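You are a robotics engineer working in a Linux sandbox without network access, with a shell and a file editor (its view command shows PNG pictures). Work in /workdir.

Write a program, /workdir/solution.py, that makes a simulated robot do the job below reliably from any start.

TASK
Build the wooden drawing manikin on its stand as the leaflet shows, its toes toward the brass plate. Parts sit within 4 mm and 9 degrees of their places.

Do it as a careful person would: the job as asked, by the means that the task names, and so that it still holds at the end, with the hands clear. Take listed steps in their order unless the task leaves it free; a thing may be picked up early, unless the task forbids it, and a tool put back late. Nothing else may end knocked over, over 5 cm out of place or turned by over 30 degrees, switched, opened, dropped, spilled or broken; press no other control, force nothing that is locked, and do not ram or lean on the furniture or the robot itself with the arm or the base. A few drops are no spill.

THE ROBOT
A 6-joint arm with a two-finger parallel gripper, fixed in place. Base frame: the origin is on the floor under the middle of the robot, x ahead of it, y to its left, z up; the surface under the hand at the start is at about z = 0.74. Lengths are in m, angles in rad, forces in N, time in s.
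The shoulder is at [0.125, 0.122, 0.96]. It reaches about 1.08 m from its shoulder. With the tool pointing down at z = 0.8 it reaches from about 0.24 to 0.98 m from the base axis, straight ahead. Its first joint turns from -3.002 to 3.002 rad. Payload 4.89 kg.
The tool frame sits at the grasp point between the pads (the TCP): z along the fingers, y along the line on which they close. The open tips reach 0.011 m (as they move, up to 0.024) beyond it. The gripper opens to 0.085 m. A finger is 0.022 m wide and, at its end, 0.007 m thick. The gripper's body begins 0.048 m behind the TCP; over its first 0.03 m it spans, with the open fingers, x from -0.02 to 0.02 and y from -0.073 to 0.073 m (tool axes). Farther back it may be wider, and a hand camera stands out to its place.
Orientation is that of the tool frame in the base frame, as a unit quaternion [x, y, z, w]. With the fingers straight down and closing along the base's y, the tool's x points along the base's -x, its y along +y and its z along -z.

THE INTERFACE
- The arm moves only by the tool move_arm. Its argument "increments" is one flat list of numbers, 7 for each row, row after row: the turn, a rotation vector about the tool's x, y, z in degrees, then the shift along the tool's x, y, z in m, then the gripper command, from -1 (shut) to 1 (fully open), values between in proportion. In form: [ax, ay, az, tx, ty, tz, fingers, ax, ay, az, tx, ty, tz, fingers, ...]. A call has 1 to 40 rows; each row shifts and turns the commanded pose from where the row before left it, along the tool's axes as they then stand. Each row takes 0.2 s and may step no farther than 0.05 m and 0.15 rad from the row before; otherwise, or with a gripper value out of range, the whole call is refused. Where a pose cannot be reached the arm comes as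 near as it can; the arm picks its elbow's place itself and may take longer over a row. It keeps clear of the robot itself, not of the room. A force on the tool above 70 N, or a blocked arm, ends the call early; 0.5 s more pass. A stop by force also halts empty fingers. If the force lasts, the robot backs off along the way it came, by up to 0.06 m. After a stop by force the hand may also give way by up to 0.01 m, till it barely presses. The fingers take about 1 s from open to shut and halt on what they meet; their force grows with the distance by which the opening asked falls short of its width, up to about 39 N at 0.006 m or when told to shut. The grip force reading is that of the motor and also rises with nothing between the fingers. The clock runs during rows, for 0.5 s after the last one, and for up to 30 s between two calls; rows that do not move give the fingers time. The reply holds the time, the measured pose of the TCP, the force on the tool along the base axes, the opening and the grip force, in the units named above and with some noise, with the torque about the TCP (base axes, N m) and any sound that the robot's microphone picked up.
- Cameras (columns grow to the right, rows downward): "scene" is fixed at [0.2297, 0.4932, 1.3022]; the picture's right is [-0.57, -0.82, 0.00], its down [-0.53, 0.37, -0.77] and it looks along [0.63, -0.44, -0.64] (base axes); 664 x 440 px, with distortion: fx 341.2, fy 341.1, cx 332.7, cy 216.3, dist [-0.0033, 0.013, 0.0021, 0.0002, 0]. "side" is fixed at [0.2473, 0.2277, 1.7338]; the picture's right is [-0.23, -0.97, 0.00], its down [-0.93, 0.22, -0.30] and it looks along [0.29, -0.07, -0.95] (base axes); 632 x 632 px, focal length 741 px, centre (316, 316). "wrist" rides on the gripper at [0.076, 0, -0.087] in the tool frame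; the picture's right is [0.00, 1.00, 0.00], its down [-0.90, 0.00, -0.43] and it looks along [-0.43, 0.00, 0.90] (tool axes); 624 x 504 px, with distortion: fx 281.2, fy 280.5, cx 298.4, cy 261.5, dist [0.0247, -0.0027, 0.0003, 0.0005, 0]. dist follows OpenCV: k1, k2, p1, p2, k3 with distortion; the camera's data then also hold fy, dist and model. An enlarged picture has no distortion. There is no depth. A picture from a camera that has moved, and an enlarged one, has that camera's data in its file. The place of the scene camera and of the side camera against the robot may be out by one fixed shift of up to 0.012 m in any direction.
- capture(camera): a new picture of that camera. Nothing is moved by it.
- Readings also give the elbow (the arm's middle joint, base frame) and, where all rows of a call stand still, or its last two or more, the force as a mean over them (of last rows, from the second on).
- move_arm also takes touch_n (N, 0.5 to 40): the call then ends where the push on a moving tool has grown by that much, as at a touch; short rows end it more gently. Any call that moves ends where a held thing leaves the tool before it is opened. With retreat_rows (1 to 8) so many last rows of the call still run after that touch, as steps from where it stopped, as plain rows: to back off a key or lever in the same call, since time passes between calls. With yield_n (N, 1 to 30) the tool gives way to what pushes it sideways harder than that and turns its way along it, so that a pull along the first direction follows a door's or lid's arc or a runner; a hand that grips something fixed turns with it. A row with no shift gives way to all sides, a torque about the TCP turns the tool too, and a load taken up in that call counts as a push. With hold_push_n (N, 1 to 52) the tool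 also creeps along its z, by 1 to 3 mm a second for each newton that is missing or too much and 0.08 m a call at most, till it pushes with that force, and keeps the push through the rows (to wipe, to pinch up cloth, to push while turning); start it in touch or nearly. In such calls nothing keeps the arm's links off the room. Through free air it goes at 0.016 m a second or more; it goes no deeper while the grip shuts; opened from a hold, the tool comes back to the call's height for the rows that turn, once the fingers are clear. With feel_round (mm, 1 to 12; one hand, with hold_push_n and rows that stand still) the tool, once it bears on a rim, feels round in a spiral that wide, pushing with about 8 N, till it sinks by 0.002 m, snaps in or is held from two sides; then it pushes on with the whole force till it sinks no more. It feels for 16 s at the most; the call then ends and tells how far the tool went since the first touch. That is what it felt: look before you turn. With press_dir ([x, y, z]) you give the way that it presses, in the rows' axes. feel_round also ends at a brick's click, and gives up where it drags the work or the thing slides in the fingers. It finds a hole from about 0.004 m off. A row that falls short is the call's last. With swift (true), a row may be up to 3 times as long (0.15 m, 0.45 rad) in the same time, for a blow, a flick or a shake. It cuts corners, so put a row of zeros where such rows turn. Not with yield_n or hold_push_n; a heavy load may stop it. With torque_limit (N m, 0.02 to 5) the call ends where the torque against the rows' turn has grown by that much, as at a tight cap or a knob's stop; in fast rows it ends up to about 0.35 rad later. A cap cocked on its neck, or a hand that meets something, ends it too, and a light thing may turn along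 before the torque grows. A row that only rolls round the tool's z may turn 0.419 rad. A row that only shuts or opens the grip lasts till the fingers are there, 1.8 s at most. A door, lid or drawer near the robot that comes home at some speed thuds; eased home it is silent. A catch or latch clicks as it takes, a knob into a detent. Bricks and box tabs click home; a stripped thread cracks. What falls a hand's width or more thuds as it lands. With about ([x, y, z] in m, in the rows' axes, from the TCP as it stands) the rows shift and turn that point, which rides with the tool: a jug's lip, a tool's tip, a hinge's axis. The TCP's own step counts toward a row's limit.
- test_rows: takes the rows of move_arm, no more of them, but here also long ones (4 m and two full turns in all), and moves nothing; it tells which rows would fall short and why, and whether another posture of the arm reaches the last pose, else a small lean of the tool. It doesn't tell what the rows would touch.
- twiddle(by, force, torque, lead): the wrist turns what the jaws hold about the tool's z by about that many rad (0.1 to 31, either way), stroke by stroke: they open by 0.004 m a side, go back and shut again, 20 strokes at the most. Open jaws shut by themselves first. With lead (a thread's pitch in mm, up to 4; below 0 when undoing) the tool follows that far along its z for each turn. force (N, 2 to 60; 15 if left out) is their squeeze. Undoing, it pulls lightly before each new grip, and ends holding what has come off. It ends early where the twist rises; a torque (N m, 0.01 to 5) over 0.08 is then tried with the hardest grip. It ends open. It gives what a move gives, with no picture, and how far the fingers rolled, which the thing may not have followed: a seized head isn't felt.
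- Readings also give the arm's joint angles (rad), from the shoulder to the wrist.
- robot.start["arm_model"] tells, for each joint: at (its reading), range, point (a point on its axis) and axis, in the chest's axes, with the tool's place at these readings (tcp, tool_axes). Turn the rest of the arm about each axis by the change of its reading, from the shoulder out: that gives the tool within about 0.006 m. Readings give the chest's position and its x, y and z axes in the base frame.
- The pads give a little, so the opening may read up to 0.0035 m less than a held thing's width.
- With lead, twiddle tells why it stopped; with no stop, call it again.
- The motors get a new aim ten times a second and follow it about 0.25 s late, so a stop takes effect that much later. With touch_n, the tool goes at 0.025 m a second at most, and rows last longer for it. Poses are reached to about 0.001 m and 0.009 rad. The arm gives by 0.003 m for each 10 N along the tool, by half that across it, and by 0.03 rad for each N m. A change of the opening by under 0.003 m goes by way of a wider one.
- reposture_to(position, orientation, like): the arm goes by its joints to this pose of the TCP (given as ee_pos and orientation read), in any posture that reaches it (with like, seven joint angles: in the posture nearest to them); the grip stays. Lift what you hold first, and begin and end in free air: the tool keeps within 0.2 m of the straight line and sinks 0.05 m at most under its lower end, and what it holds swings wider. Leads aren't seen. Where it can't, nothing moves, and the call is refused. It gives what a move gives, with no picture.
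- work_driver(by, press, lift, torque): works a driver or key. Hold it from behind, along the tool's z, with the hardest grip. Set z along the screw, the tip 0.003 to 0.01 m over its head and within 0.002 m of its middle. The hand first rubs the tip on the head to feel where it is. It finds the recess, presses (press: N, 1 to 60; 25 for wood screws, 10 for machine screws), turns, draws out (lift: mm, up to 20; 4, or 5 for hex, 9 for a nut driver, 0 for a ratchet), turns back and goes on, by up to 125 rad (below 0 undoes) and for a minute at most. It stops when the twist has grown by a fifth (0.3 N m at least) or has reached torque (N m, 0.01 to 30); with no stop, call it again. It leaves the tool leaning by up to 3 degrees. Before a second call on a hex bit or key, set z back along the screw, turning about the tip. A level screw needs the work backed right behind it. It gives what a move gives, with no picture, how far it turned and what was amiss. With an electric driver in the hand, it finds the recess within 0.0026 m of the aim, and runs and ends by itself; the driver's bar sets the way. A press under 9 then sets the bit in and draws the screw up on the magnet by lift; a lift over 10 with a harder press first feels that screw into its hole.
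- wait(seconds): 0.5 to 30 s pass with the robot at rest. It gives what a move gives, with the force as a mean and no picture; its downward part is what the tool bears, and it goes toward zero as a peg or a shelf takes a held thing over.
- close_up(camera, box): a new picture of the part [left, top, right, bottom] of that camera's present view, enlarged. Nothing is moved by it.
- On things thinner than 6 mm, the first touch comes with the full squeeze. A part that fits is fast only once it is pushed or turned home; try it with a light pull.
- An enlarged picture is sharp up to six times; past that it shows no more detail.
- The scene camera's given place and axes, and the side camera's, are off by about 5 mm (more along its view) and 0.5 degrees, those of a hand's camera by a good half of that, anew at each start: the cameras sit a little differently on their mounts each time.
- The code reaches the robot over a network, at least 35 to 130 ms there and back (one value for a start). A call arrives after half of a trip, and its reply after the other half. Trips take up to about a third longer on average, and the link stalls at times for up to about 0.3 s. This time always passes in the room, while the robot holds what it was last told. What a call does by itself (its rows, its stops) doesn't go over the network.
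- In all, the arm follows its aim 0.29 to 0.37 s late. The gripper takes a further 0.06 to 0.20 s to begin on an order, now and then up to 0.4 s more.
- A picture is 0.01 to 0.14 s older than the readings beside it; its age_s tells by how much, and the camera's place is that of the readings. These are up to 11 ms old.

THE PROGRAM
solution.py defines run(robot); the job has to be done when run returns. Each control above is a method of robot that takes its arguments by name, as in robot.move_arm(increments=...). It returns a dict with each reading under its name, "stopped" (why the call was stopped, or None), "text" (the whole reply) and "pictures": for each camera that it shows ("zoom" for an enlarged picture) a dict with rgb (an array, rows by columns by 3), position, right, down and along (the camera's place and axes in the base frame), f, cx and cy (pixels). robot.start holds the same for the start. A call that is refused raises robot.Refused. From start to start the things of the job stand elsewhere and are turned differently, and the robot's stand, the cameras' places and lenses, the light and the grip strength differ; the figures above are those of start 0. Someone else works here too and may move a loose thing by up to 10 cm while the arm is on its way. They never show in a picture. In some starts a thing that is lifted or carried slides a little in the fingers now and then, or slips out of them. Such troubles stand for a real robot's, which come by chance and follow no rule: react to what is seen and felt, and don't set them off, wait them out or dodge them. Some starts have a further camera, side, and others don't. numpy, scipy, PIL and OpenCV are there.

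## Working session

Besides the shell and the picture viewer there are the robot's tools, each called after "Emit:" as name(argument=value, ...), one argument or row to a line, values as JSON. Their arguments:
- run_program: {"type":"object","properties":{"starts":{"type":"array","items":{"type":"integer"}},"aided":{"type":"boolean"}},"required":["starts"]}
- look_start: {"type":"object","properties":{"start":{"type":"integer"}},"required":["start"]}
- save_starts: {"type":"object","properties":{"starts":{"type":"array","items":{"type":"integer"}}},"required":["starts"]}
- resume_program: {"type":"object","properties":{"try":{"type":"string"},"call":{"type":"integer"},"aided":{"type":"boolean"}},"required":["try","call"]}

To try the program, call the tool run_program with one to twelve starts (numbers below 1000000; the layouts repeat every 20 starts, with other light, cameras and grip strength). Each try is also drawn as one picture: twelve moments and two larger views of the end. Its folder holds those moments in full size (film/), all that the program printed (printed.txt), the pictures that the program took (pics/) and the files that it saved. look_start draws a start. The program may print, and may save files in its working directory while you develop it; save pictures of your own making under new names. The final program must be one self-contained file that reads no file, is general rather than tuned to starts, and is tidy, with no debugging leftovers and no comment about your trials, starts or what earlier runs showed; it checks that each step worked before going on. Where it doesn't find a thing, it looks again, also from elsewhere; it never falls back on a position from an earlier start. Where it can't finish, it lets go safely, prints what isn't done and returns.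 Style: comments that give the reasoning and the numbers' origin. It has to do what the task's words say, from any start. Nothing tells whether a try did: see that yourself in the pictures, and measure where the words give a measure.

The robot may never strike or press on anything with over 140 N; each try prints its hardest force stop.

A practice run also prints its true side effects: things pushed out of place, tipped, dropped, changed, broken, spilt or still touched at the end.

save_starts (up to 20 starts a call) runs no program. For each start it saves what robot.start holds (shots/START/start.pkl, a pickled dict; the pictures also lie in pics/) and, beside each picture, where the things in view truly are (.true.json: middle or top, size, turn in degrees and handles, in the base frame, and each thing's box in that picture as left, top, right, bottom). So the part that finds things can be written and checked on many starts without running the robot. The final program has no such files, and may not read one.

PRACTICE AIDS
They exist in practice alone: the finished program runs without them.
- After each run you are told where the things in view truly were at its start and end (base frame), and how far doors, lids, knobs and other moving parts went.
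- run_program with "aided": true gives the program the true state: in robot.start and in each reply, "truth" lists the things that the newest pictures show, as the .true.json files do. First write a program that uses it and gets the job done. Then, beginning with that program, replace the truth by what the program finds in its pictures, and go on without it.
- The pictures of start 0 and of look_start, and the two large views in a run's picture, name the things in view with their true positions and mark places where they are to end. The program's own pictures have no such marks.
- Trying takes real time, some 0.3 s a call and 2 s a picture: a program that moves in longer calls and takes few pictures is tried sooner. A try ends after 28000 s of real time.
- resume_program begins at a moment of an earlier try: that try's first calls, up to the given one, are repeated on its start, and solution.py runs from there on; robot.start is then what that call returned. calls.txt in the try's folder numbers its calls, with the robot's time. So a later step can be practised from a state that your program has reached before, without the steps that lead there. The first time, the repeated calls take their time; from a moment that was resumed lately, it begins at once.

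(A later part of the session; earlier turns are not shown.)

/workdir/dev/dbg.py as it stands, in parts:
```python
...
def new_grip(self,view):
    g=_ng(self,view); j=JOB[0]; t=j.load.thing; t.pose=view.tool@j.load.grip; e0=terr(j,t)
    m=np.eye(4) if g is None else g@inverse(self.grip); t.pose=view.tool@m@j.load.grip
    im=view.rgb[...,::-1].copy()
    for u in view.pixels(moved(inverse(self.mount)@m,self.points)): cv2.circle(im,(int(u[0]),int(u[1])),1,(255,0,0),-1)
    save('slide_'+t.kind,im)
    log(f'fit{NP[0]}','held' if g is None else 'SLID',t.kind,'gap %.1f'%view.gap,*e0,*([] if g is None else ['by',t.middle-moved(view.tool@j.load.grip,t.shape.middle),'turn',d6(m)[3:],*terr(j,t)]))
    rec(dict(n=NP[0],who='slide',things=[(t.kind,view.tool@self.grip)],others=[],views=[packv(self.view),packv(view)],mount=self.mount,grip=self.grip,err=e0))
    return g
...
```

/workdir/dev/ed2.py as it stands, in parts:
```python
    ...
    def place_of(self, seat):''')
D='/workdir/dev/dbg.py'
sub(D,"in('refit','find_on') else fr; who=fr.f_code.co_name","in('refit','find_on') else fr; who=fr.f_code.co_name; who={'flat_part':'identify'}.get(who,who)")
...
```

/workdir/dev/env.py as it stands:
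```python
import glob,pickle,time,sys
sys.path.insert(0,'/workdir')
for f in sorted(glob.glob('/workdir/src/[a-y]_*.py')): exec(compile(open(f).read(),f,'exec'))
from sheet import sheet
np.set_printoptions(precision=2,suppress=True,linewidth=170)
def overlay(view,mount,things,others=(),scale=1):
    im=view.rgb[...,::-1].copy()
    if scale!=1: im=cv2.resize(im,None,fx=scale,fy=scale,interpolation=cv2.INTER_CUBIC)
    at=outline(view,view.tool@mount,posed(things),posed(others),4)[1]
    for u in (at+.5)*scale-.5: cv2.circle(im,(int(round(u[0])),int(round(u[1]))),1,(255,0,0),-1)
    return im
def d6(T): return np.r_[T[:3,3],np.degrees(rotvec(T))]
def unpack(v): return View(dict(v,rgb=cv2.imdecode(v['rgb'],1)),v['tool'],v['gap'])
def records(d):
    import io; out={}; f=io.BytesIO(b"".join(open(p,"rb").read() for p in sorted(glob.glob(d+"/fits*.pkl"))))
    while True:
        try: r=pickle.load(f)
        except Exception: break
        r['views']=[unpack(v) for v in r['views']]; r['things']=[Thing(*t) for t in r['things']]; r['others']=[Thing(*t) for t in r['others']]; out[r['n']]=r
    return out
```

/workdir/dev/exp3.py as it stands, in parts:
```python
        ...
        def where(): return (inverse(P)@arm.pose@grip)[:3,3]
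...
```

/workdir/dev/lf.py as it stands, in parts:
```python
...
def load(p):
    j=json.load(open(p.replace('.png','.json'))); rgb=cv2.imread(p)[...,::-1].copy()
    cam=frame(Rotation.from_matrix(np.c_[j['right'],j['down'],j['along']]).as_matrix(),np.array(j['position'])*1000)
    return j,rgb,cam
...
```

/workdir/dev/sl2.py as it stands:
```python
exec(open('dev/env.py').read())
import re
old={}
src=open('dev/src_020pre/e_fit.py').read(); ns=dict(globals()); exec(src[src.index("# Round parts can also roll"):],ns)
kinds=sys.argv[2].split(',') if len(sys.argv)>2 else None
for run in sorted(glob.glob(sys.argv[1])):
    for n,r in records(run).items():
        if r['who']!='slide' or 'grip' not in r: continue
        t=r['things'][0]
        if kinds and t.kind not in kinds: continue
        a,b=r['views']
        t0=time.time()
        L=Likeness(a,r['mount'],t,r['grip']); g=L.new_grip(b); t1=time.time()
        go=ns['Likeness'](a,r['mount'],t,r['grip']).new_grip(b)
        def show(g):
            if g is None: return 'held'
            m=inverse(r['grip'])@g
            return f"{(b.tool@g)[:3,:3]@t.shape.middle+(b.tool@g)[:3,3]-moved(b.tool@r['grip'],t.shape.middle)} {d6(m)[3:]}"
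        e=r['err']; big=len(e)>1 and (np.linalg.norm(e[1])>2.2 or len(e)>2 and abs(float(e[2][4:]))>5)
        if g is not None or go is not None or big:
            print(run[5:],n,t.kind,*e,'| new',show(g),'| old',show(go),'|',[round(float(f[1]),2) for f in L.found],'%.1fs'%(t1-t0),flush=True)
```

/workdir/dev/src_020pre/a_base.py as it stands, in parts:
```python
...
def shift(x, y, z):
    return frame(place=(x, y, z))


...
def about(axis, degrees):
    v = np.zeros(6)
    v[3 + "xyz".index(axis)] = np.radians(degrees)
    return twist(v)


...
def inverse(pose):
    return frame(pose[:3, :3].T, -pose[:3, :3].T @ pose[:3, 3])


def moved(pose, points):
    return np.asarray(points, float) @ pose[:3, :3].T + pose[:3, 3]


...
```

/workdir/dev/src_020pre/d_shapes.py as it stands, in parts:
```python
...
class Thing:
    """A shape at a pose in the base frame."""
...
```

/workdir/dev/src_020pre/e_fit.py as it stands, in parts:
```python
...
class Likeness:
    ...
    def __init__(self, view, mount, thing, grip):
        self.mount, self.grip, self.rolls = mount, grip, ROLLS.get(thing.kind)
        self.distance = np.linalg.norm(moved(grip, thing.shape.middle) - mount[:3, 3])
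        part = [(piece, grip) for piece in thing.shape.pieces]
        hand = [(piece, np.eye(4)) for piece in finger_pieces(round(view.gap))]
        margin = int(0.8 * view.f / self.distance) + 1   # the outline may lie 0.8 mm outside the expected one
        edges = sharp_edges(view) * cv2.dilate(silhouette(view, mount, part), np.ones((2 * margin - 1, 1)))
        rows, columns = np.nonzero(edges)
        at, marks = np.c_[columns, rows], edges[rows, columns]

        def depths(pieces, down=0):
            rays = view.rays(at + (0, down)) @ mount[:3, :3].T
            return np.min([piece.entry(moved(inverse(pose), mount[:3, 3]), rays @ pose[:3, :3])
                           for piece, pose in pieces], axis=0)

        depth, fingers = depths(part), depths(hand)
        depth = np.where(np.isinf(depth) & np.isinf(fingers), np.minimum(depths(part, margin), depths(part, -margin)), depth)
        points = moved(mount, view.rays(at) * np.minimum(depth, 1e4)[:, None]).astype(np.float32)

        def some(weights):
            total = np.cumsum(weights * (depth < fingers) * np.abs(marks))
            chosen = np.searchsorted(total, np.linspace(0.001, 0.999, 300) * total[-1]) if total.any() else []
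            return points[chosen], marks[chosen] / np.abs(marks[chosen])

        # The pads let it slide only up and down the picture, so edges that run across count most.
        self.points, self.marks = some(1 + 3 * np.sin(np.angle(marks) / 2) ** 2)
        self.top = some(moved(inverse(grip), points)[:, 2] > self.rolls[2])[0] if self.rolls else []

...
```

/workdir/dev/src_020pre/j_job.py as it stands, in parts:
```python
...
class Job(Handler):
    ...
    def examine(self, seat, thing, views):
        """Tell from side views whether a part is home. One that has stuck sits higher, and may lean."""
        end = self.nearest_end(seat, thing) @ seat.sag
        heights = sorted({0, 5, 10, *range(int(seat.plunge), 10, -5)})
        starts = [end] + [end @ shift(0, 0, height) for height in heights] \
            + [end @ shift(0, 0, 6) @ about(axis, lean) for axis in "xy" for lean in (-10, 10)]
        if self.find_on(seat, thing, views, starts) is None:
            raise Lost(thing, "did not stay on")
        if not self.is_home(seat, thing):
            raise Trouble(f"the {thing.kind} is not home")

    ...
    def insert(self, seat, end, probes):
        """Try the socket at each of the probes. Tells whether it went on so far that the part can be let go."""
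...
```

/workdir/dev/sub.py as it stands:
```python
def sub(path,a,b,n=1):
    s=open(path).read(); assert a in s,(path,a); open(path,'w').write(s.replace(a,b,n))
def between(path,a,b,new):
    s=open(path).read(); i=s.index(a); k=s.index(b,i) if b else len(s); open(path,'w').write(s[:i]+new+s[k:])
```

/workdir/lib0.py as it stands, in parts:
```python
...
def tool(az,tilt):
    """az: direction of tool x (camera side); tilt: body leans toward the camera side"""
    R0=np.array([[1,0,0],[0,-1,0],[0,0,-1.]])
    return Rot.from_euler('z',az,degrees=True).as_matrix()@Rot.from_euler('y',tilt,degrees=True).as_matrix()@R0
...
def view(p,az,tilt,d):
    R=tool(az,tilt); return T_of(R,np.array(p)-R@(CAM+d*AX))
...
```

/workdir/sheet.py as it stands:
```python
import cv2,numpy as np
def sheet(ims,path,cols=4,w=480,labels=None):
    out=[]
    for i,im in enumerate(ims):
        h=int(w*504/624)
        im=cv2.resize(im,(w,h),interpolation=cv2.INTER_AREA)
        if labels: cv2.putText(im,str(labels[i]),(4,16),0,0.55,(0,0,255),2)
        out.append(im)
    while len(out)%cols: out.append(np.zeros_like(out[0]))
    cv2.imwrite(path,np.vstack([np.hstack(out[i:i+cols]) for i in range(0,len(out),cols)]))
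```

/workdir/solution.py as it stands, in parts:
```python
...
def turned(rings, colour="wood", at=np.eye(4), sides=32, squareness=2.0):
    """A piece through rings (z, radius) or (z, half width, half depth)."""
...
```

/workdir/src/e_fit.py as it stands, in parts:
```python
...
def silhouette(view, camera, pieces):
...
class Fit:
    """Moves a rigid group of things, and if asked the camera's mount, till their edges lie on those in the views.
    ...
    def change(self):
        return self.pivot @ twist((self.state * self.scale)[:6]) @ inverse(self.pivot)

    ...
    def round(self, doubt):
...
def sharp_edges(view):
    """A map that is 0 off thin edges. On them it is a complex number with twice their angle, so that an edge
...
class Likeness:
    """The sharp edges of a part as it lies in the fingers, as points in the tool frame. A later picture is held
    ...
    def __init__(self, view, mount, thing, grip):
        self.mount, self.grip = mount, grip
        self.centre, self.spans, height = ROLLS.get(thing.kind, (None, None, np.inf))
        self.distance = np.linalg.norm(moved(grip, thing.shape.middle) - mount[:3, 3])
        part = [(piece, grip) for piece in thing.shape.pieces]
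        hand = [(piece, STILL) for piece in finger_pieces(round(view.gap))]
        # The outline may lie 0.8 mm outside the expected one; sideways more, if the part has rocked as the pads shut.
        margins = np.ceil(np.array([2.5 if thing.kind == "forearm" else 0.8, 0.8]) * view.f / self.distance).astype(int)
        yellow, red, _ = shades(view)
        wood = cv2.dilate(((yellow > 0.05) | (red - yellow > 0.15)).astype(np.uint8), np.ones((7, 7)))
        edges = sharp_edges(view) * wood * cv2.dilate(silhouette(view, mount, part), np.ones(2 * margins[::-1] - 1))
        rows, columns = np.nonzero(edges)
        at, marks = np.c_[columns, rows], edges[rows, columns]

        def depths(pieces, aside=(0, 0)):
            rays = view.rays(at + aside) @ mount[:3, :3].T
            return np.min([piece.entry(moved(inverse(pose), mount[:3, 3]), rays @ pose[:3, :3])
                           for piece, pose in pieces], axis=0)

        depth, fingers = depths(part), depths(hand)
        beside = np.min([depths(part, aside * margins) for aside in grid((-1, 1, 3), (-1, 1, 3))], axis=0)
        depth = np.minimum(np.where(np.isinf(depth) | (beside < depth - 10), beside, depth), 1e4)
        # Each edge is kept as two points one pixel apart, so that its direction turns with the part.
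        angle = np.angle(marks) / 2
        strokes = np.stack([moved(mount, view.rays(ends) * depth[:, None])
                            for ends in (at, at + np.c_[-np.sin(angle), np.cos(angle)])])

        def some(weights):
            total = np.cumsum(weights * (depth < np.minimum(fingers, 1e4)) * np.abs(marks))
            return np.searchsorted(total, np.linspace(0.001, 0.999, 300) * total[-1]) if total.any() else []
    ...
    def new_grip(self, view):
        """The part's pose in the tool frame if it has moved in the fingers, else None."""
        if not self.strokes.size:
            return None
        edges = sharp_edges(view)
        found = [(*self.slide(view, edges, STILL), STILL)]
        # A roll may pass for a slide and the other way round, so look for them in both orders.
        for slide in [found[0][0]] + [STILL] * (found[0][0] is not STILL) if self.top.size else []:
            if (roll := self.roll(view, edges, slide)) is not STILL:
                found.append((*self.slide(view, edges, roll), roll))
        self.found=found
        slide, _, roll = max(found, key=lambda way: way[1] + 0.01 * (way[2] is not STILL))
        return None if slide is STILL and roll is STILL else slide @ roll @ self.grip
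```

```bash
cd /workdir; cat > /tmp/v.py <<'E'
exec(open('dev/env.py').read())
import copy
for run in sorted(glob.glob('runs/01[89]_*')):
    R=records(run)
    for n,r in R.items():
        if r['who']!='slide' or r['things'][0].kind!='forearm': continue
        b=copy.copy(r['views'][1]); b.gap=85; out=[]
        for roll in (0,-20,20,-40,40):
            P=b.tool@r['grip']@about('z',roll); t=Thing('forearm',P)
            f=Fit([t],[],[b],r['mount'],P@shift(0,0,13.9),(0.2,0.2,0.2,3,3,10),3)
            out.append((round(f.match,2),f.points,d6(inverse(b.tool@r['grip'])@f.change@P), f.change@P))
        best=max(out,key=lambda o:o[0]); P0=b.tool@r['grip']
        print(run[5:],n,*r['err'],'|',*best[:3],'mid',moved(best[3],t.shape.middle)-moved(P0,t.shape.middle),[(float(o[0]),round(o[2][5])) for o in out])
E
python3 /tmp/v.py | sed 's/  */ /g'
```

```text
018_start12 125 T [-0.3 0.4 0.3] yaw 1.0 | 0.67 121 [ 0.1 0.39 0.08 1.1 -0.12 2.52] mid [-0.12 -0.21 0.08] [(0.67, 3), (0.51, -45), (0.62, 5), (0.49, -66), (0.47, 66)]
018_start12 127 T [-0.1 -0. 0.1] yaw 1.0 | 0.42 122 [ 0.43 0.1 0.04 -1.36 -2.03 -3.95] mid [ 0.06 1.15 -0.03] [(0.42, -4), (0.38, -47), (0.4, 56), (0.41, -47), (0.39, 54)]
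018_start12 135 T [ 0.1 -0.3 -0.3] yaw 1.4 | 0.74 138 [ 0.16 0.05 0.04 0.39 -0.46 3.57] mid [-0.18 -0.08 0.05] [(0.72, 3), (0.62, 4), (0.74, 4), (0.73, 3), (0.7, 4)]
018_start12 137 T [-0.3 -0.3 -0.5] yaw 1.4 | 0.72 138 [ 0.21 -0.63 -0.05 -1.01 -0.35 -1.36] mid [-0.03 -0.05 -0.05] [(0.71, 0), (0.68, 0), (0.67, 3), (0.72, -1), (0.68, 5)]
018_start16 112 T [-0.1 -0.2 0.3] yaw 0.0 | 0.69 132 [ 0.13 -0.13 0.1 -0.63 -0.16 -2.01] mid [-0.08 0.22 0.09] [(0.69, -2), (0.55, -8), (0.47, 23), (0.48, -34), (0.49, 23)]
018_start16 114 T [-0.3 0.1 0.5] yaw -0.1 | 0.59 140 [ -0.23 -0.02 0.13 -0.02 2.45 -32.3 ] mid [1.13 0.28 0.03] [(0.52, -9), (0.51, -10), (0.5, 22), (0.59, -32), (0.5, 22)]
018_start16 118 T [-0.1 0.6 0. ] yaw -0.3 | 0.71 132 [ 0.16 -0.11 0.1 -0.56 -0.2 -2.34] mid [-0.06 0.2 0.1 ] [(0.71, -2), (0.58, -8), (0.5, 22), (0.46, -33), (0.53, 22)]
018_start16 120 T [-0.3 -0.5 -0.2] yaw -0.3 | 0.53 148 [-0.42 -0.17 0.21 -0.37 4.18 22.82] mid [1.3 1.4 0.01] [(0.51, -10), (0.5, -10), (0.53, 23), (0.5, -32), (0.51, 23)]
018_start17 110 T [ 0.2 -0.5 -0.1] yaw -0.3 | 0.56 125 [ 0.28 0.02 0.17 0.77 -0.41 2.11] mid [ 0.31 -0.29 0.17] [(0.56, 2), (0.34, -62), (0.41, 37), (0.34, -65), (0.43, 39)]
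018_start17 112 T [-0.5 -0.4 -0. ] yaw -0.3 | 0.36 130 [ -0.6 0.25 -0.04 0.75 2.46 -49.91] mid [ 0.79 -0.25 -0.04] [(0.28, -16), (0.36, -50), (0.33, 51), (0.35, -50), (0.33, 52)]
018_start17 118 T [-0. -0.9 -0.2] yaw 0.2 | 0.64 139 [ 0.37 0.13 0.14 1.13 -0.73 1.81] mid [ 0.4 -0.32 0.13] [(0.64, 2), (0.43, -25), (0.51, 13), (0.39, -26), (0.38, 46)]
018_start17 120 T [-0.1 -0.1 0.5] yaw 0.9 | 0.67 139 [ 0.38 0.05 0.15 1. -0.8 1.87] mid [ 0.29 -0.44 0.14] [(0.67, 2), (0.39, -25), (0.37, 32), (0.36, -27), (0.36, 46)]
018_start17 122 T [-0. -1. 0.4] yaw 0.9 | 0.57 137 [ 0.47 0.19 0.18 1.4 -1.28 12.07] mid [ 0.3 -0.63 0.17] [(0.57, 12), (0.39, -25), (0.56, 12), (0.33, -33), (0.34, 48)]
018_start3 122 T [-0. 1. 0.1] yaw 0.7 | 0.52 113 [ 0.7 -0.36 0.12 -0.85 -2.74 -15.48] mid [-0.11 0.83 0.08] [(0.52, -15), (0.51, -16), (0.48, 34), (0.5, -45), (0.46, 48)]
018_start3 124 T [-0.4 0.3 -0.1] yaw 0.7 | 0.56 112 [ 0.48 -0.24 0.11 -2.2 -1.53 4.02] mid [0.63 0.86 0.08] [(0.56, 4), (0.52, -17), (0.54, 24), (0.46, -43), (0.42, 49)]
018_start3 133 T [-0.1 0.8 -0.3] yaw -0.9 | 0.48 106 [ 0.73 0.86 0.01 1.57 -3.91 23.79] mid [-1.2 0.56 0. ] [(0.45, 1), (0.38, -45), (0.48, 24), (0.36, -46), (0.41, 70)]
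018_start3 135 T [-0.4 1.2 -0.4] yaw -1.0 | 0.5 111 [ -1.04 0.73 0.1 -1.79 4.21 -35.75] mid [ 1.74 -0.38 -0.09] [(0.47, -13), (0.5, -36), (0.41, 48), (0.42, -71), (0.41, 70)]
018_start3 139 T [-0.3 0.6 -0.1] yaw -0.5 | 0.53 109 [ 0.13 -0.06 0. -0.07 -0.44 -0.18] mid [-0.1 0.07 0.01] [(0.52, -1), (0.53, 0), (0.53, 4), (0.38, -48), (0.37, 64)]
018_start3 141 T [-0.3 1. 0.3] yaw -0.5 | 0.55 109 [ 0.07 -0.02 -0.03 0.03 -0.23 -4.71] mid [-0.07 0.02 -0.02] [(0.55, -5), (0.49, -34), (0.37, 50), (0.45, -70), (0.41, 69)]
018_start3 149 T [-0.2 0.1 -0.3] yaw -0.9 | 0.63 114 [-1.06 -0.01 0.04 -0.02 4.69 24.39] mid [-1.47 0.65 -0.16] [(0.56, -2), (0.54, -44), (0.63, 24), (0.54, -44), (0.51, 50)]
018_start3 151 T [-0.6 -0.1 0.7] yaw -0.9 | 0.47 115 [ 0.73 -0.6 0.2 -2.38 -3.73 62.05] mid [ 1.55 -0.76 0.22] [(0.3, -53), (0.29, -54), (0.47, 62), (0.31, -60), (0.44, 63)]
019_start100 219 T [ 0.1 0.5 -0.2] yaw 1.3 | 0.78 139 [ 0.34 0.16 0.15 0.48 -0.07 0.92] mid [ 0.17 -0.29 0.13] [(0.78, 1), (0.73, -2), (0.76, 2), (0.71, -5), (0.76, 2)]
019_start100 221 T [-0.4 0.1 0. ] yaw 1.3 | 0.73 139 [ 0.3 0.04 0.16 0.16 -0.08 -2.03] mid [ 0.17 -0.21 0.14] [(0.73, -2), (0.71, -2), (0.73, -2), (0.65, -5), (0.71, 7)]
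019_start100 223 T [ 0. 0.1 -0.3] yaw 1.3 | 0.78 143 [-0.05 -0.01 0.09 0.04 0.65 2.07] mid [ 0.23 -0.23 0.07] [(0.76, 0), (0.73, -2), (0.76, 1), (0.74, -3), (0.78, 2)]
019_start100 230 T [1.2 1. 0.7] yaw 0.3 | 0.78 127 [ 0.31 0.64 0.05 2.86 -1.47 13.55] mid [0.92 0.62 0.02] [(0.73, -8), (0.73, -9), (0.78, 14), (0.7, -8), (0.47, 38)]
019_start100 232 T [-0.1 0.4 1.9] yaw -25.7 | 0.67 138 [ -0.09 0.33 0.07 1.04 1.54 -27.24] mid [-0.2 0.73 0.01] [(0.67, -27), (0.64, -27), (0.43, 12), (0.64, -27), (0.5, 36)]
019_start100 234 T [-0.1 0.8 -1.8] yaw -24.8 | 0.74 129 [ 0.21 0.28 -0.01 1.34 -0.07 -25.33] mid [ 0.28 0.35 -0.02] [(0.74, -25), (0.74, -25), (0.45, 48), (0.74, -25), (0.46, 48)]
019_start100 236 T [-0.5 1.2 -1.3] yaw -21.8 | 0.65 127 [ 0.97 0.17 0.13 1.18 -1.29 -24.35] mid [0.11 0.33 0.11] [(0.65, -24), (0.65, -25), (0.59, 10), (0.63, -25), (0.49, 41)]
019_start100 244 T [-0.2 0.8 -0.3] yaw 1.5 | 0.65 118 [-1.09 -0.18 -0.03 0.15 4.96 28.32] mid [-1.51 0.71 -0.25] [(0.63, -6), (0.55, -45), (0.65, 28), (0.53, -45), (0.38, 68)]
019_start100 246 T [-0.1 0.6 0.3] yaw 1.7 | 0.53 120 [ -0.59 -0.87 0.05 -3.67 1.25 -44.5 ] mid [-1.1 -0.05 -0.07] [(0.38, -25), (0.53, -44), (0.43, 39), (0.5, -45), (0.39, 66)]
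019_start100 248 T [-0.7 0.3 0.5] yaw 1.7 | 0.56 119 [-0.58 0.32 0.1 3.13 1.57 12.89] mid [0.47 1.35 0.01] [(0.56, 13), (0.5, -45), (0.43, 43), (0.41, -58), (0.44, 59)]
019_start114 236 T [ 0.5 -0.6 -0. ] yaw 1.7 | 0.53 125 [-0.18 0.35 0.13 1.63 -0.04 7.13] mid [ 0.25 -0.54 0.12] [(0.43, -13), (0.5, -10), (0.53, 7), (0.49, -10), (0.41, 51)]
019_start114 238 T [ 0.8 -0.6 0.3] yaw 1.7 | 0.52 125 [-0.21 0.3 0.11 1.43 -0.4 51.93] mid [ 0.21 -0.46 0.1 ] [(0.43, -18), (0.42, -19), (0.45, 21), (0.39, -36), (0.52, 52)]
019_start114 240 T [ 1.1 -0.8 0.1] yaw 1.7 | 0.54 125 [-0.71 0.56 0.04 3.94 2.53 18.4 ] mid [ 1.61 -0.69 -0.14] [(0.54, 18), (0.5, -45), (0.46, 35), (0.44, -47), (0.43, 69)]
019_start114 242 T [ 0.4 -0.6 0.6] yaw 1.7 | 0.45 123 [-0.55 0.72 0.12 4.26 1.58 11.55] mid [ 1.3 -1.08 -0.02] [(0.45, 12), (0.44, -33), (0.4, 70), (0.43, -49), (0.43, 74)]
019_start114 247 T [-0.3 0.1 0.1] yaw 0.5 | 0.69 124 [0.02 0.25 0.03 1.28 0.33 7.07] mid [ 0.51 -0.13 0.02] [(0.66, 4), (0.68, 1), (0.65, 6), (0.66, -1), (0.69, 7)]
019_start114 249 T [-0.1 0.2 0.3] yaw 0.6 | 0.75 122 [ 0.12 0.12 0.08 0.7 -0.04 -0.6 ] mid [ 0.22 -0.19 0.08] [(0.75, -1), (0.75, -1), (0.73, 0), (0.61, -25), (0.57, 14)]
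019_start114 251 T [0.6 0.3 0. ] yaw 0.6 | 0.54 147 [-2.29 0.24 0.03 2.6 6.68 18.32] mid [ 1.75 0.32 -0.12] [(0.47, 10), (0.49, -23), (0.54, 18), (0.46, -26), (0.44, 19)]
019_start114 253 T [ 0.7 -0.3 0.2] yaw 0.7 | 0.57 162 [ -2.23 0.16 0.24 -1.05 9.55 -27.75] mid [ 2.95 1.09 -0.02] [(0.47, 18), (0.57, -28), (0.5, 31), (0.49, -25), (0.54, 33)]
019_start116 166 T [0.6 0.4 0.4] yaw -0.8 | 0.57 139 [ 0.22 0.16 0.1 0.44 -1.12 8.15] mid [-0.18 -0.37 0.09] [(0.57, 8), (0.56, -37), (0.55, 7), (0.41, -84), (0.39, 66)]
019_start116 168 T [ 0.1 -0. -0.4] yaw -1.4 | 0.36 140 [-0.12 0.55 0.08 2.15 -0.81 65.67] mid [ 0.48 -0.46 0.05] [(0.31, 6), (0.34, -67), (0.36, 66), (0.33, -73), (0.35, 66)]
019_start116 170 T [ 0.6 -0. -0.5] yaw -1.4 | 0.34 142 [ 0.68 0.58 0.09 3.99 -1.88 -39.52] mid [-0.24 -1.54 0.07] [(0.27, -6), (0.34, -40), (0.31, 59), (0.28, -63), (0.33, 67)]
019_start116 172 T [ 0.6 -0.1 -0.1] yaw -1.4 | 0.45 140 [ -0.2 0.69 0.15 3.69 1.59 -28.32] mid [ 0.98 -1.19 0.06] [(0.45, -28), (0.41, -29), (0.39, 59), (0.41, -60), (0.4, 79)]
019_start116 179 T [ 0.9 -0.2 -0.3] yaw -0.1 | 0.67 118 [-0.18 0.45 0.02 0.63 -0.06 -4.55] mid [0.24 0.05 0.03] [(0.62, -3), (0.67, -5), (0.63, -4), (0.66, -4), (0.66, -2)]
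019_start116 181 T [ 0.5 -0.5 -0.3] yaw -0.2 | 0.66 121 [ 1.35 0.29 -0.06 0.79 -2.14 -9.49] mid [-0.11 -0.01 -0.09] [(0.63, -8), (0.62, -7), (0.55, 16), (0.66, -9), (0.63, 5)]
019_start116 183 T [-0.2 -0.2 0.5] yaw -0.2 | 0.68 135 [ 1.41 0.03 0.07 -0.93 -5.32 14.27] mid [1.46 0.75 0.03] [(0.68, 14), (0.63, -9), (0.68, 18), (0.62, -3), (0.65, 18)]
019_start119 190 T [ 0. 0.4 -0.6] yaw 0.3 | 0.61 127 [ 0.24 0.06 -0.09 0.09 -0.69 2.96] mid [-0.06 -0.14 -0.09] [(0.61, 3), (0.48, -37), (0.5, 83), (0.51, -79), (0.52, 83)]
019_start119 192 T [0.5 0.9 0.4] yaw 0.2 | 0.48 126 [ 0.34 0.06 -0.1 0.11 -1.13 -2.46] mid [-0.21 -0.22 -0.13] [(0.48, -2), (0.42, -37), (0.39, 59), (0.46, -81), (0.45, 81)]
019_start119 194 T [ 0.3 0.9 -0.4] yaw 0.2 | 0.45 126 [-0.2 0.48 -0.17 3.18 1.53 -7.62] mid [ 1.41 -0.45 -0.2 ] [(0.45, -8), (0.37, -56), (0.4, 58), (0.37, -74), (0.36, 82)]
019_start119 196 T [0.9 0.8 0.3] yaw 0.2 | 0.37 127 [-0.55 0.16 -0.24 2.67 2.06 58.38] mid [ 1.17 0.52 -0.22] [(0.36, 11), (0.36, -77), (0.37, 58), (0.37, -79), (0.32, 56)]
019_start119 199 T [0. 1. 0.1] yaw -0.0 | 0.53 125 [ 0.43 0.37 -0.05 2.99 -0.61 -40.08] mid [ 0.54 -1.03 -0.18] [(0.45, 26), (0.53, -40), (0.52, 49), (0.52, -83), (0.53, 59)]
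019_start119 201 T [ 0.5 0.3 -0.1] yaw 0.0 | 0.52 127 [ -0.57 -0.11 -0.22 -2.75 2.07 -60.1 ] mid [ 0.28 1.28 -0.2 ] [(0.5, 22), (0.44, -38), (0.45, 78), (0.52, -60), (0.46, 58)]
019_start119 203 T [ 0.8 0.3 -0.5] yaw 0.0 | 0.43 127 [-0.44 -0.01 -0.1 1.64 2.1 80.24] mid [ 0.58 0.76 -0.06] [(0.36, 4), (0.31, -40), (0.39, 57), (0.42, -78), (0.43, 80)]
019_start119 205 T [ 0.8 0.1 -0.4] yaw 0.0 | 0.43 125 [-0.48 0.17 -0.27 2.67 1.68 60.78] mid [ 1.15 0.42 -0.24] [(0.29, 0), (0.41, -77), (0.38, 57), (0.38, -76), (0.43, 61)]
019_start119 206 T [0.9 0.4 0.4] yaw -0.0 | 0.39 124 [ -0.78 -0.09 -0.23 -2.85 3.24 -52.5 ] mid [ 0.57 1.5 -0.21] [(0.29, 1), (0.39, -52), (0.37, 74), (0.38, -77), (0.34, 54)]
019_start119 207 T [ 0.8 1. -0.1] yaw -0.0 | 0.44 126 [ -0.59 -0.12 -0.24 -2.84 2.14 -60.47] mid [ 0.29 1.32 -0.21] [(0.3, 1), (0.36, -40), (0.36, 74), (0.44, -60), (0.39, 80)]
019_start119 210 T [ 0.8 1.1 -0.5] yaw -0.1 | 0.56 124 [-1.07 0.04 -0.29 3.6 4.45 56.78] mid [ 1.71 1.22 -0.12] [(0.47, 5), (0.54, -40), (0.53, 56), (0.48, -75), (0.56, 57)]
019_start119 212 T [ 0.5 0.9 -0.4] yaw -0.1 | 0.5 125 [-0.58 0.11 -0.29 2.58 2.3 57.56] mid [ 1.17 0.6 -0.26] [(0.46, 12), (0.46, -78), (0.46, 55), (0.45, -58), (0.5, 58)]
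019_start119 214 T [ 0.1 0.4 -0.2] yaw -0.1 | 0.43 126 [ -0.65 -0.07 -0.21 -2.53 2.68 -52.72] mid [ 0.43 1.33 -0.19] [(0.42, -15), (0.43, -53), (0.41, 58), (0.31, -53), (0.43, 78)]
019_start119 216 T [ 0.5 0.8 -0.2] yaw -0.1 | 0.45 124 [-0.1 0.44 -0.11 3.14 0.6 9.38] mid [ 1.25 -0.54 -0.13] [(0.45, 9), (0.39, -75), (0.43, 58), (0.35, -56), (0.37, 77)]
019_start119 217 T [-0.1 0.5 -0.5] yaw -0.1 | 0.48 125 [ -0.9 -0.08 -0.26 -3.4 3.59 -57.94] mid [ 0.65 1.7 -0.25] [(0.31, 0), (0.48, -58), (0.31, 52), (0.44, -77), (0.46, 83)]
019_start119 218 T [1. 0.5 0.3] yaw -0.1 | 0.41 123 [-0.52 0.22 -0.25 2.94 1.75 59.8 ] mid [ 1.24 0.41 -0.23] [(0.32, -5), (0.38, -75), (0.41, 60), (0.37, -81), (0.39, 58)]
019_start119 219 T [0.5 0.6 0.1] yaw -0.1 | 0.4 126 [ -1.09 0.03 0.03 -3.43 3.95 -74.75] mid [0.91 1.41 0.01] [(0.34, 0), (0.4, -75), (0.33, 72), (0.4, -78), (0.34, 76)]
019_start119 234 T [ 0.5 0.2 -0.5] yaw -0.2 | 0.79 112 [ 0.1 0.03 0.06 0.52 -0.05 0.04] mid [ 0.26 -0.11 0.05] [(0.71, 0), (0.79, 0), (0.74, 0), (0.41, -47), (0.36, 55)]
019_start119 236 T [2.1 0.3 0.5] yaw 29.7 | 0.8 109 [ 0.43 0.68 0.1 2.03 -1.27 30.7 ] mid [ 0.5 -0.35 0.07] [(0.8, 31), (0.43, 1), (0.79, 31), (0.44, -33), (0.79, 31)]
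019_start119 238 T [1.2 0.3 0.7] yaw 29.7 | 0.75 110 [ 0.31 0.67 0.11 2.03 -1.1 30.38] mid [ 0.47 -0.36 0.08] [(0.74, 30), (0.31, -6), (0.75, 30), (0.41, -36), (0.74, 30)]
```

```bash
cd /workdir; cat > /tmp/e.py <<'E'
import sys; sys.path.insert(0,'dev')
from sub import *
p='src/e_fit.py'
sub(p,"np.where(np.isinf(depth) | (beside < depth - 10), beside, depth)","np.where(np.isinf(depth), beside, depth)")
sub(p,"(yellow > 0.05) | (red - yellow > 0.15)","(yellow > YY) | (red - yellow > 0.15)")
sub(p,'2.5 if thing.kind','MM if thing.kind')
open(p,'a').write("YY,MM=0.05,2.5\n")
E
python3 /tmp/e.py; cat > /tmp/v.py <<'E'
exec(open('dev/env.py').read())
RR=[r for run in sorted(glob.glob('runs/01[89]_*')) for r in records(run).values() if r['who']=='slide' and r['things'][0].kind=='forearm']
pickle.dump([(r['n'],r['views'],r['mount'],r['grip'],r['err']) for r in RR],open('/tmp/fa.pkl','wb'))
E
python3 /tmp/v.py; cat > /tmp/v2.py <<'E'
exec(open('dev/env.py').read())
RR=pickle.load(open('/tmp/fa.pkl','rb')); t=Thing('forearm',np.eye(4))
big=[r for r in RR if abs(float(r[4][2][4:]))>5 and r[0] in(232,236,238) and not(r[0]==236 and float(r[4][2][4:])<0)]
for YY,MM in itertools.product((-1,0.05,0.09),(0.8,1.6,2.5)):
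    out=[]
    for n,(a,b),mount,grip,err in big:
        L=Likeness(a,mount,t,grip); g=L.new_grip(b); out.append((None if g is None else np.round(d6(inverse(grip)@g)[[2,5]]),[round(float(f[1]),2) for f in L.found]))
    print(YY,MM,*out)
E
python3 /tmp/v2.py | sed 's/array//g'
```

```text
-1 0.8 (([  1., -13.]), [0.46, 0.49, 0.49]) (([ 0., 29.]), [0.41, 0.52, 0.72]) (([ 0., 29.]), [0.43, 0.52, 0.72])
-1 1.6 (([ 0., -7.]), [0.47, 0.51, 0.51]) (([ 0., 29.]), [0.38, 0.66]) (([ 0., 30.]), [0.41, 0.47, 0.66])
-1 2.5 (([ 0., -9.]), [0.47, 0.56]) (([ 0., 30.]), [0.39, 0.65]) (([ 0., 30.]), [0.41, 0.66])
0.05 0.8 (([  0., -13.]), [0.43, 0.48, 0.49]) (([ 0., 29.]), [0.41, 0.71]) (([ 0., 29.]), [0.42, 0.71])
0.05 1.6 (([ 0., -7.]), [0.42, 0.52]) (([ 0., 38.]), [0.39, 0.46, 0.65]) (([ 0., 38.]), [0.41, 0.47, 0.66])
0.05 2.5 (([ 0., -9.]), [0.44, 0.54]) (([ 0., 33.]), [0.39, 0.67]) (([ 0., 30.]), [0.4, 0.68])
0.09 0.8 (([  5., -15.]), [0.45, 0.51, 0.51]) (([ 0., 29.]), [0.42, 0.5, 0.72]) (([ 0., 29.]), [0.43, 0.51, 0.73])
0.09 1.6 (([ 5., -5.]), [0.4, 0.47, 0.46]) (([ 0., 30.]), [0.42, 0.47, 0.75]) (([ 0., 30.]), [0.43, 0.45, 0.73])
0.09 2.5 (([  5., -15.]), [0.42, 0.48, 0.49]) (([ 0., 30.]), [0.41, 0.69]) (([ 0., 30.]), [0.43, 0.68])
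```

```bash
cd /workdir; cat > /tmp/e.py <<'E'
import sys; sys.path.insert(0,'dev')
from sub import *
p='src/e_fit.py'
between(p,"        # The outline may lie 0.8 mm outside the expected one; sideways","        rows, columns = np.nonzero(edges)",'''        margin = int(0.8 * view.f / self.distance) + 1   # the outline may lie 0.8 mm outside the expected one
        edges = sharp_edges(view) * cv2.dilate(silhouette(view, mount, part), np.ones((2 * margin - 1,) * 2))
''')
sub(p,"aside * margins","aside * margin")
sub(p,"YY,MM=0.05,2.5\n","")
E
python3 /tmp/e.py; sed -n '/^class Likeness/,/def some/p' src/e_fit.py
(python3 dev/sl2.py 'runs/019_start1[01][0459]' > /tmp/s1.txt 2>&1 &  python3 dev/sl2.py 'runs/018_*'  > /tmp/s2.txt 2>&1; python3 dev/sl2.py 'runs/019_start116' >>/tmp/s2.txt; wait); cat /tmp/s1.txt /tmp/s2.txt | sed 's/  */ /g' | grep -v "new held | old held" | cut -c1-200
```

```text
class Likeness:
    """The sharp edges of a part as it lies in the fingers, as points in the tool frame. A later picture is held
    against these rather than against the shape, whose fit from one close picture may be 2 mm off along the view."""

    def __init__(self, view, mount, thing, grip):
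        self.mount, self.grip = mount, grip
        self.centre, self.spans, height = ROLLS.get(thing.kind, (None, None, np.inf))
        self.distance = np.linalg.norm(moved(grip, thing.shape.middle) - mount[:3, 3])
        part = [(piece, grip) for piece in thing.shape.pieces]
        hand = [(piece, STILL) for piece in finger_pieces(round(view.gap))]
        margin = int(0.8 * view.f / self.distance) + 1   # the outline may lie 0.8 mm outside the expected one
        edges = sharp_edges(view) * cv2.dilate(silhouette(view, mount, part), np.ones((2 * margin - 1,) * 2))
        rows, columns = np.nonzero(edges)
        at, marks = np.c_[columns, rows], edges[rows, columns]

        def depths(pieces, aside=(0, 0)):
            rays = view.rays(at + aside) @ mount[:3, :3].T
            return np.min([piece.entry(moved(inverse(pose), mount[:3, 3]), rays @ pose[:3, :3])
                           for piece, pose in pieces], axis=0)

        depth, fingers = depths(part), depths(hand)
        beside = np.min([depths(part, aside * margin) for aside in grid((-1, 1, 3), (-1, 1, 3))], axis=0)
        depth = np.minimum(np.where(np.isinf(depth), beside, depth), 1e4)
        # Each edge is kept as two points one pixel apart, so that its direction turns with the part.
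        angle = np.angle(marks) / 2
        strokes = np.stack([moved(mount, view.rays(ends) * depth[:, None])
                            for ends in (at, at + np.c_[-np.sin(angle), np.cos(angle)])])

        def some(weights):
019_start100 30 foot T [ 1. -1. -0.3] | new [ 0.1 -0.49 -2. ] [0. 0. 0.] | old [-0.05 0.25 -2.2 ] [0. 0. 0.] | [0.39] 0.7s
019_start100 50 foot T [ 0.4 -0.2 -1. ] | new [-0.14 0.23 -1. ] [-0. -2. 0.] | old [-0.14 0.23 -1. ] [-0. -2. 0.] | [0.74] 0.8s
019_start100 232 forearm T [-0.1 0.4 1.9] yaw -25.7 | new [-0.77 0.22 0.6 ] [ -0.78 -1.99 -12.77] | old [ 0.04 -0.03 4.2 ] [-0. -2. -0.] | [0.46, 0.49, 0.49] 2.0s
019_start100 236 forearm T [-0.5 1.2 -1.3] yaw -21.8 | new held | old [-0.6 0.49 -0.4 ] [-0. -1. -0.] | [0.6] 0.8s
019_start114 105 shin T [-0.3 -0.3 -0.9] | new [ 0.04 -0.5 -0.4 ] [0. 0. 0.] | old [ 0.04 -0.5 -0.4 ] [0. 0. 0.] | [0.58] 0.7s
019_start114 119 shin T [-0.3 0. -0.2] | new held | old [ 0.02 -0.19 -0.27] [ 0.48 -0.13 -0. ] | [0.86] 0.6s
019_start114 121 shin T [ 0.5 -0.4 -0.4] | new [ 0. -0. -0.4] [0. 0. 0.] | old [ 0. -0. -0.4] [0. 0. 0.] | [0.62] 0.9s
019_start114 201 head T [-0.7 0.4 0.2] | new [ 0.07 -0.26 -0.79] [-0.5 0. -0. ] | old [ 0.07 -0.26 -0.79] [-0.5 0. -0. ] | [0.73] 0.7s
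019_start114 224 upper arm T [-0.4 -0.4 1.7] yaw -0.0 | new [0.26 0.15 0.58] [ 0. 5. -0.] | old [-0.26 -0.15 1.12] [ 0. 4.5 -0. ] | [0.56] 0.6s
019_start119 72 shin T [ 0.1 -0.2 2.2] | new [-0.38 -0.46 2.01] [-1.41 1.41 -0. ] | old [-0.17 -0.2 2.01] [-1.06 1.06 -0. ] | [0.52] 0.6s
019_start119 161 upper arm T [ 0.6 -0.8 0.2] yaw 0.1 | new [ 0.83 -0.7 -0.13] [-13.5 -0. -0. ] | old [ 0.79 -0.66 -0.12] [-12.75 -0. 0. ] | [0.6, 0.7] 0.8s
019_start119 179 upper arm T [1.4 0.4 2. ] yaw -0.1 | new [-0.22 -1.56 3.34] [10.5 0.5 -0.05] | old [-0.17 -1.6 3.33] [11.25 0.5 -0.05] | [0.4, 0.51] 1.0s
019_start119 236 forearm T [2.1 0.3 0.5] yaw 29.7 | new [ 0.16 -0.43 0.01] [ 1. -1. 29.25] | old held | [0.41, 0.52, 0.72] 1.6s
019_start119 238 forearm T [1.2 0.3 0.7] yaw 29.7 | new [ 0.15 -0.43 0.01] [ 1. -1. 28.5] | old held | [0.43, 0.52, 0.72] 1.8s
018_start12 26 foot T [-0.3 -0.4 -3.2] | new [ 0.04 -0.01 -3.4 ] [ 0. 1.5 -0. ] | old [ 0.04 -0.01 -3.4 ] [ 0. 1.5 -0. ] | [0.66] 0.7s
018_start12 68 thigh T [-0.1 -0.1 2.1] | new [-0.19 0.15 2.61] [-0.48 -0.13 -0. ] | old [-0.19 0.15 2.61] [-0.97 -0.26 0. ] | [0.58] 0.6s
018_start16 85 head T [-0.5 -0.4 0.4] | new [ 0. -0.08 -0.42] [-1. 0. -0.] | old [ 0.01 -0.29 -0.81] [-0.5 0. -0. ] | [0.79] 0.7s
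018_start17 24 foot T [ 0.9 0. -1.3] | new [-0.3 -0.25 -0.62] [ 0. 0.5 -0. ] | old [-0.3 -0.25 -0.62] [ 0. 0.5 -0. ] | [0.67] 0.7s
018_start17 77 chest T [ 0.1 -0.3 -7.9] yaw -0.3 | new [-0.02 0.02 -7.6 ] [0. 0. 0.] | old [-0.02 0.02 -7.6 ] [0. 0. 0.] | [0.61] 0.9s
018_start3 86 head T [-0.5 -0.3 0.1] | new held | old [ 0.14 -0.23 -0.8 ] [-0.5 0. -0. ] | [0.63] 0.6s
019_start116 109 thigh T [ 0.7 -0.3 0.3] | new held | old [ 5.49 3.47 -1.43] [-12.07 3.24 -0. ] | [0.09] 0.6s
```

```bash
cd /workdir; cat > /tmp/e.py <<'E'
import sys; sys.path.insert(0,'dev')
from sub import *
sub('src/e_fit.py',"        self.found=found\n","")
sub('src/j_job.py','''        """Tell from side views whether a part is home. One that has stuck sits higher, and may lean."""''',
'''        """Tell from side views whether a part is home. One that has stuck sits higher, and may lean; a forearm
        has nothing that keeps it from being turned."""''')
sub('src/j_job.py','''for axis in "xy" for lean in (-10, 10)]
''','''for axis in "xy" for lean in (-10, 10)] \\
            + [end @ about("z", yaw) for yaw in (-60, -30, 30, 60, 90) if seat.kind == "forearm"]
''')
sub('dev/dbg.py',"m,self.points)","m,self.strokes[0])")
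E
python3 /tmp/e.py; cat src/[a-y]_*.py dev/dbg.py dev/exp1.py > solution.py; python3 -c "import solution"; cat dev/lg.sh
```

```text
#!/bin/bash
# usage: lg.sh RUN [from-line-regex] ; coarse log
grep -v "^\[[0-9]* #[0-9]*\]        " $1/log.txt | sed -n "/${2:-.}/,\$p" | sed 's/  */ /g; s/\[ /[/g' | cut -c1-${3:-170}
```

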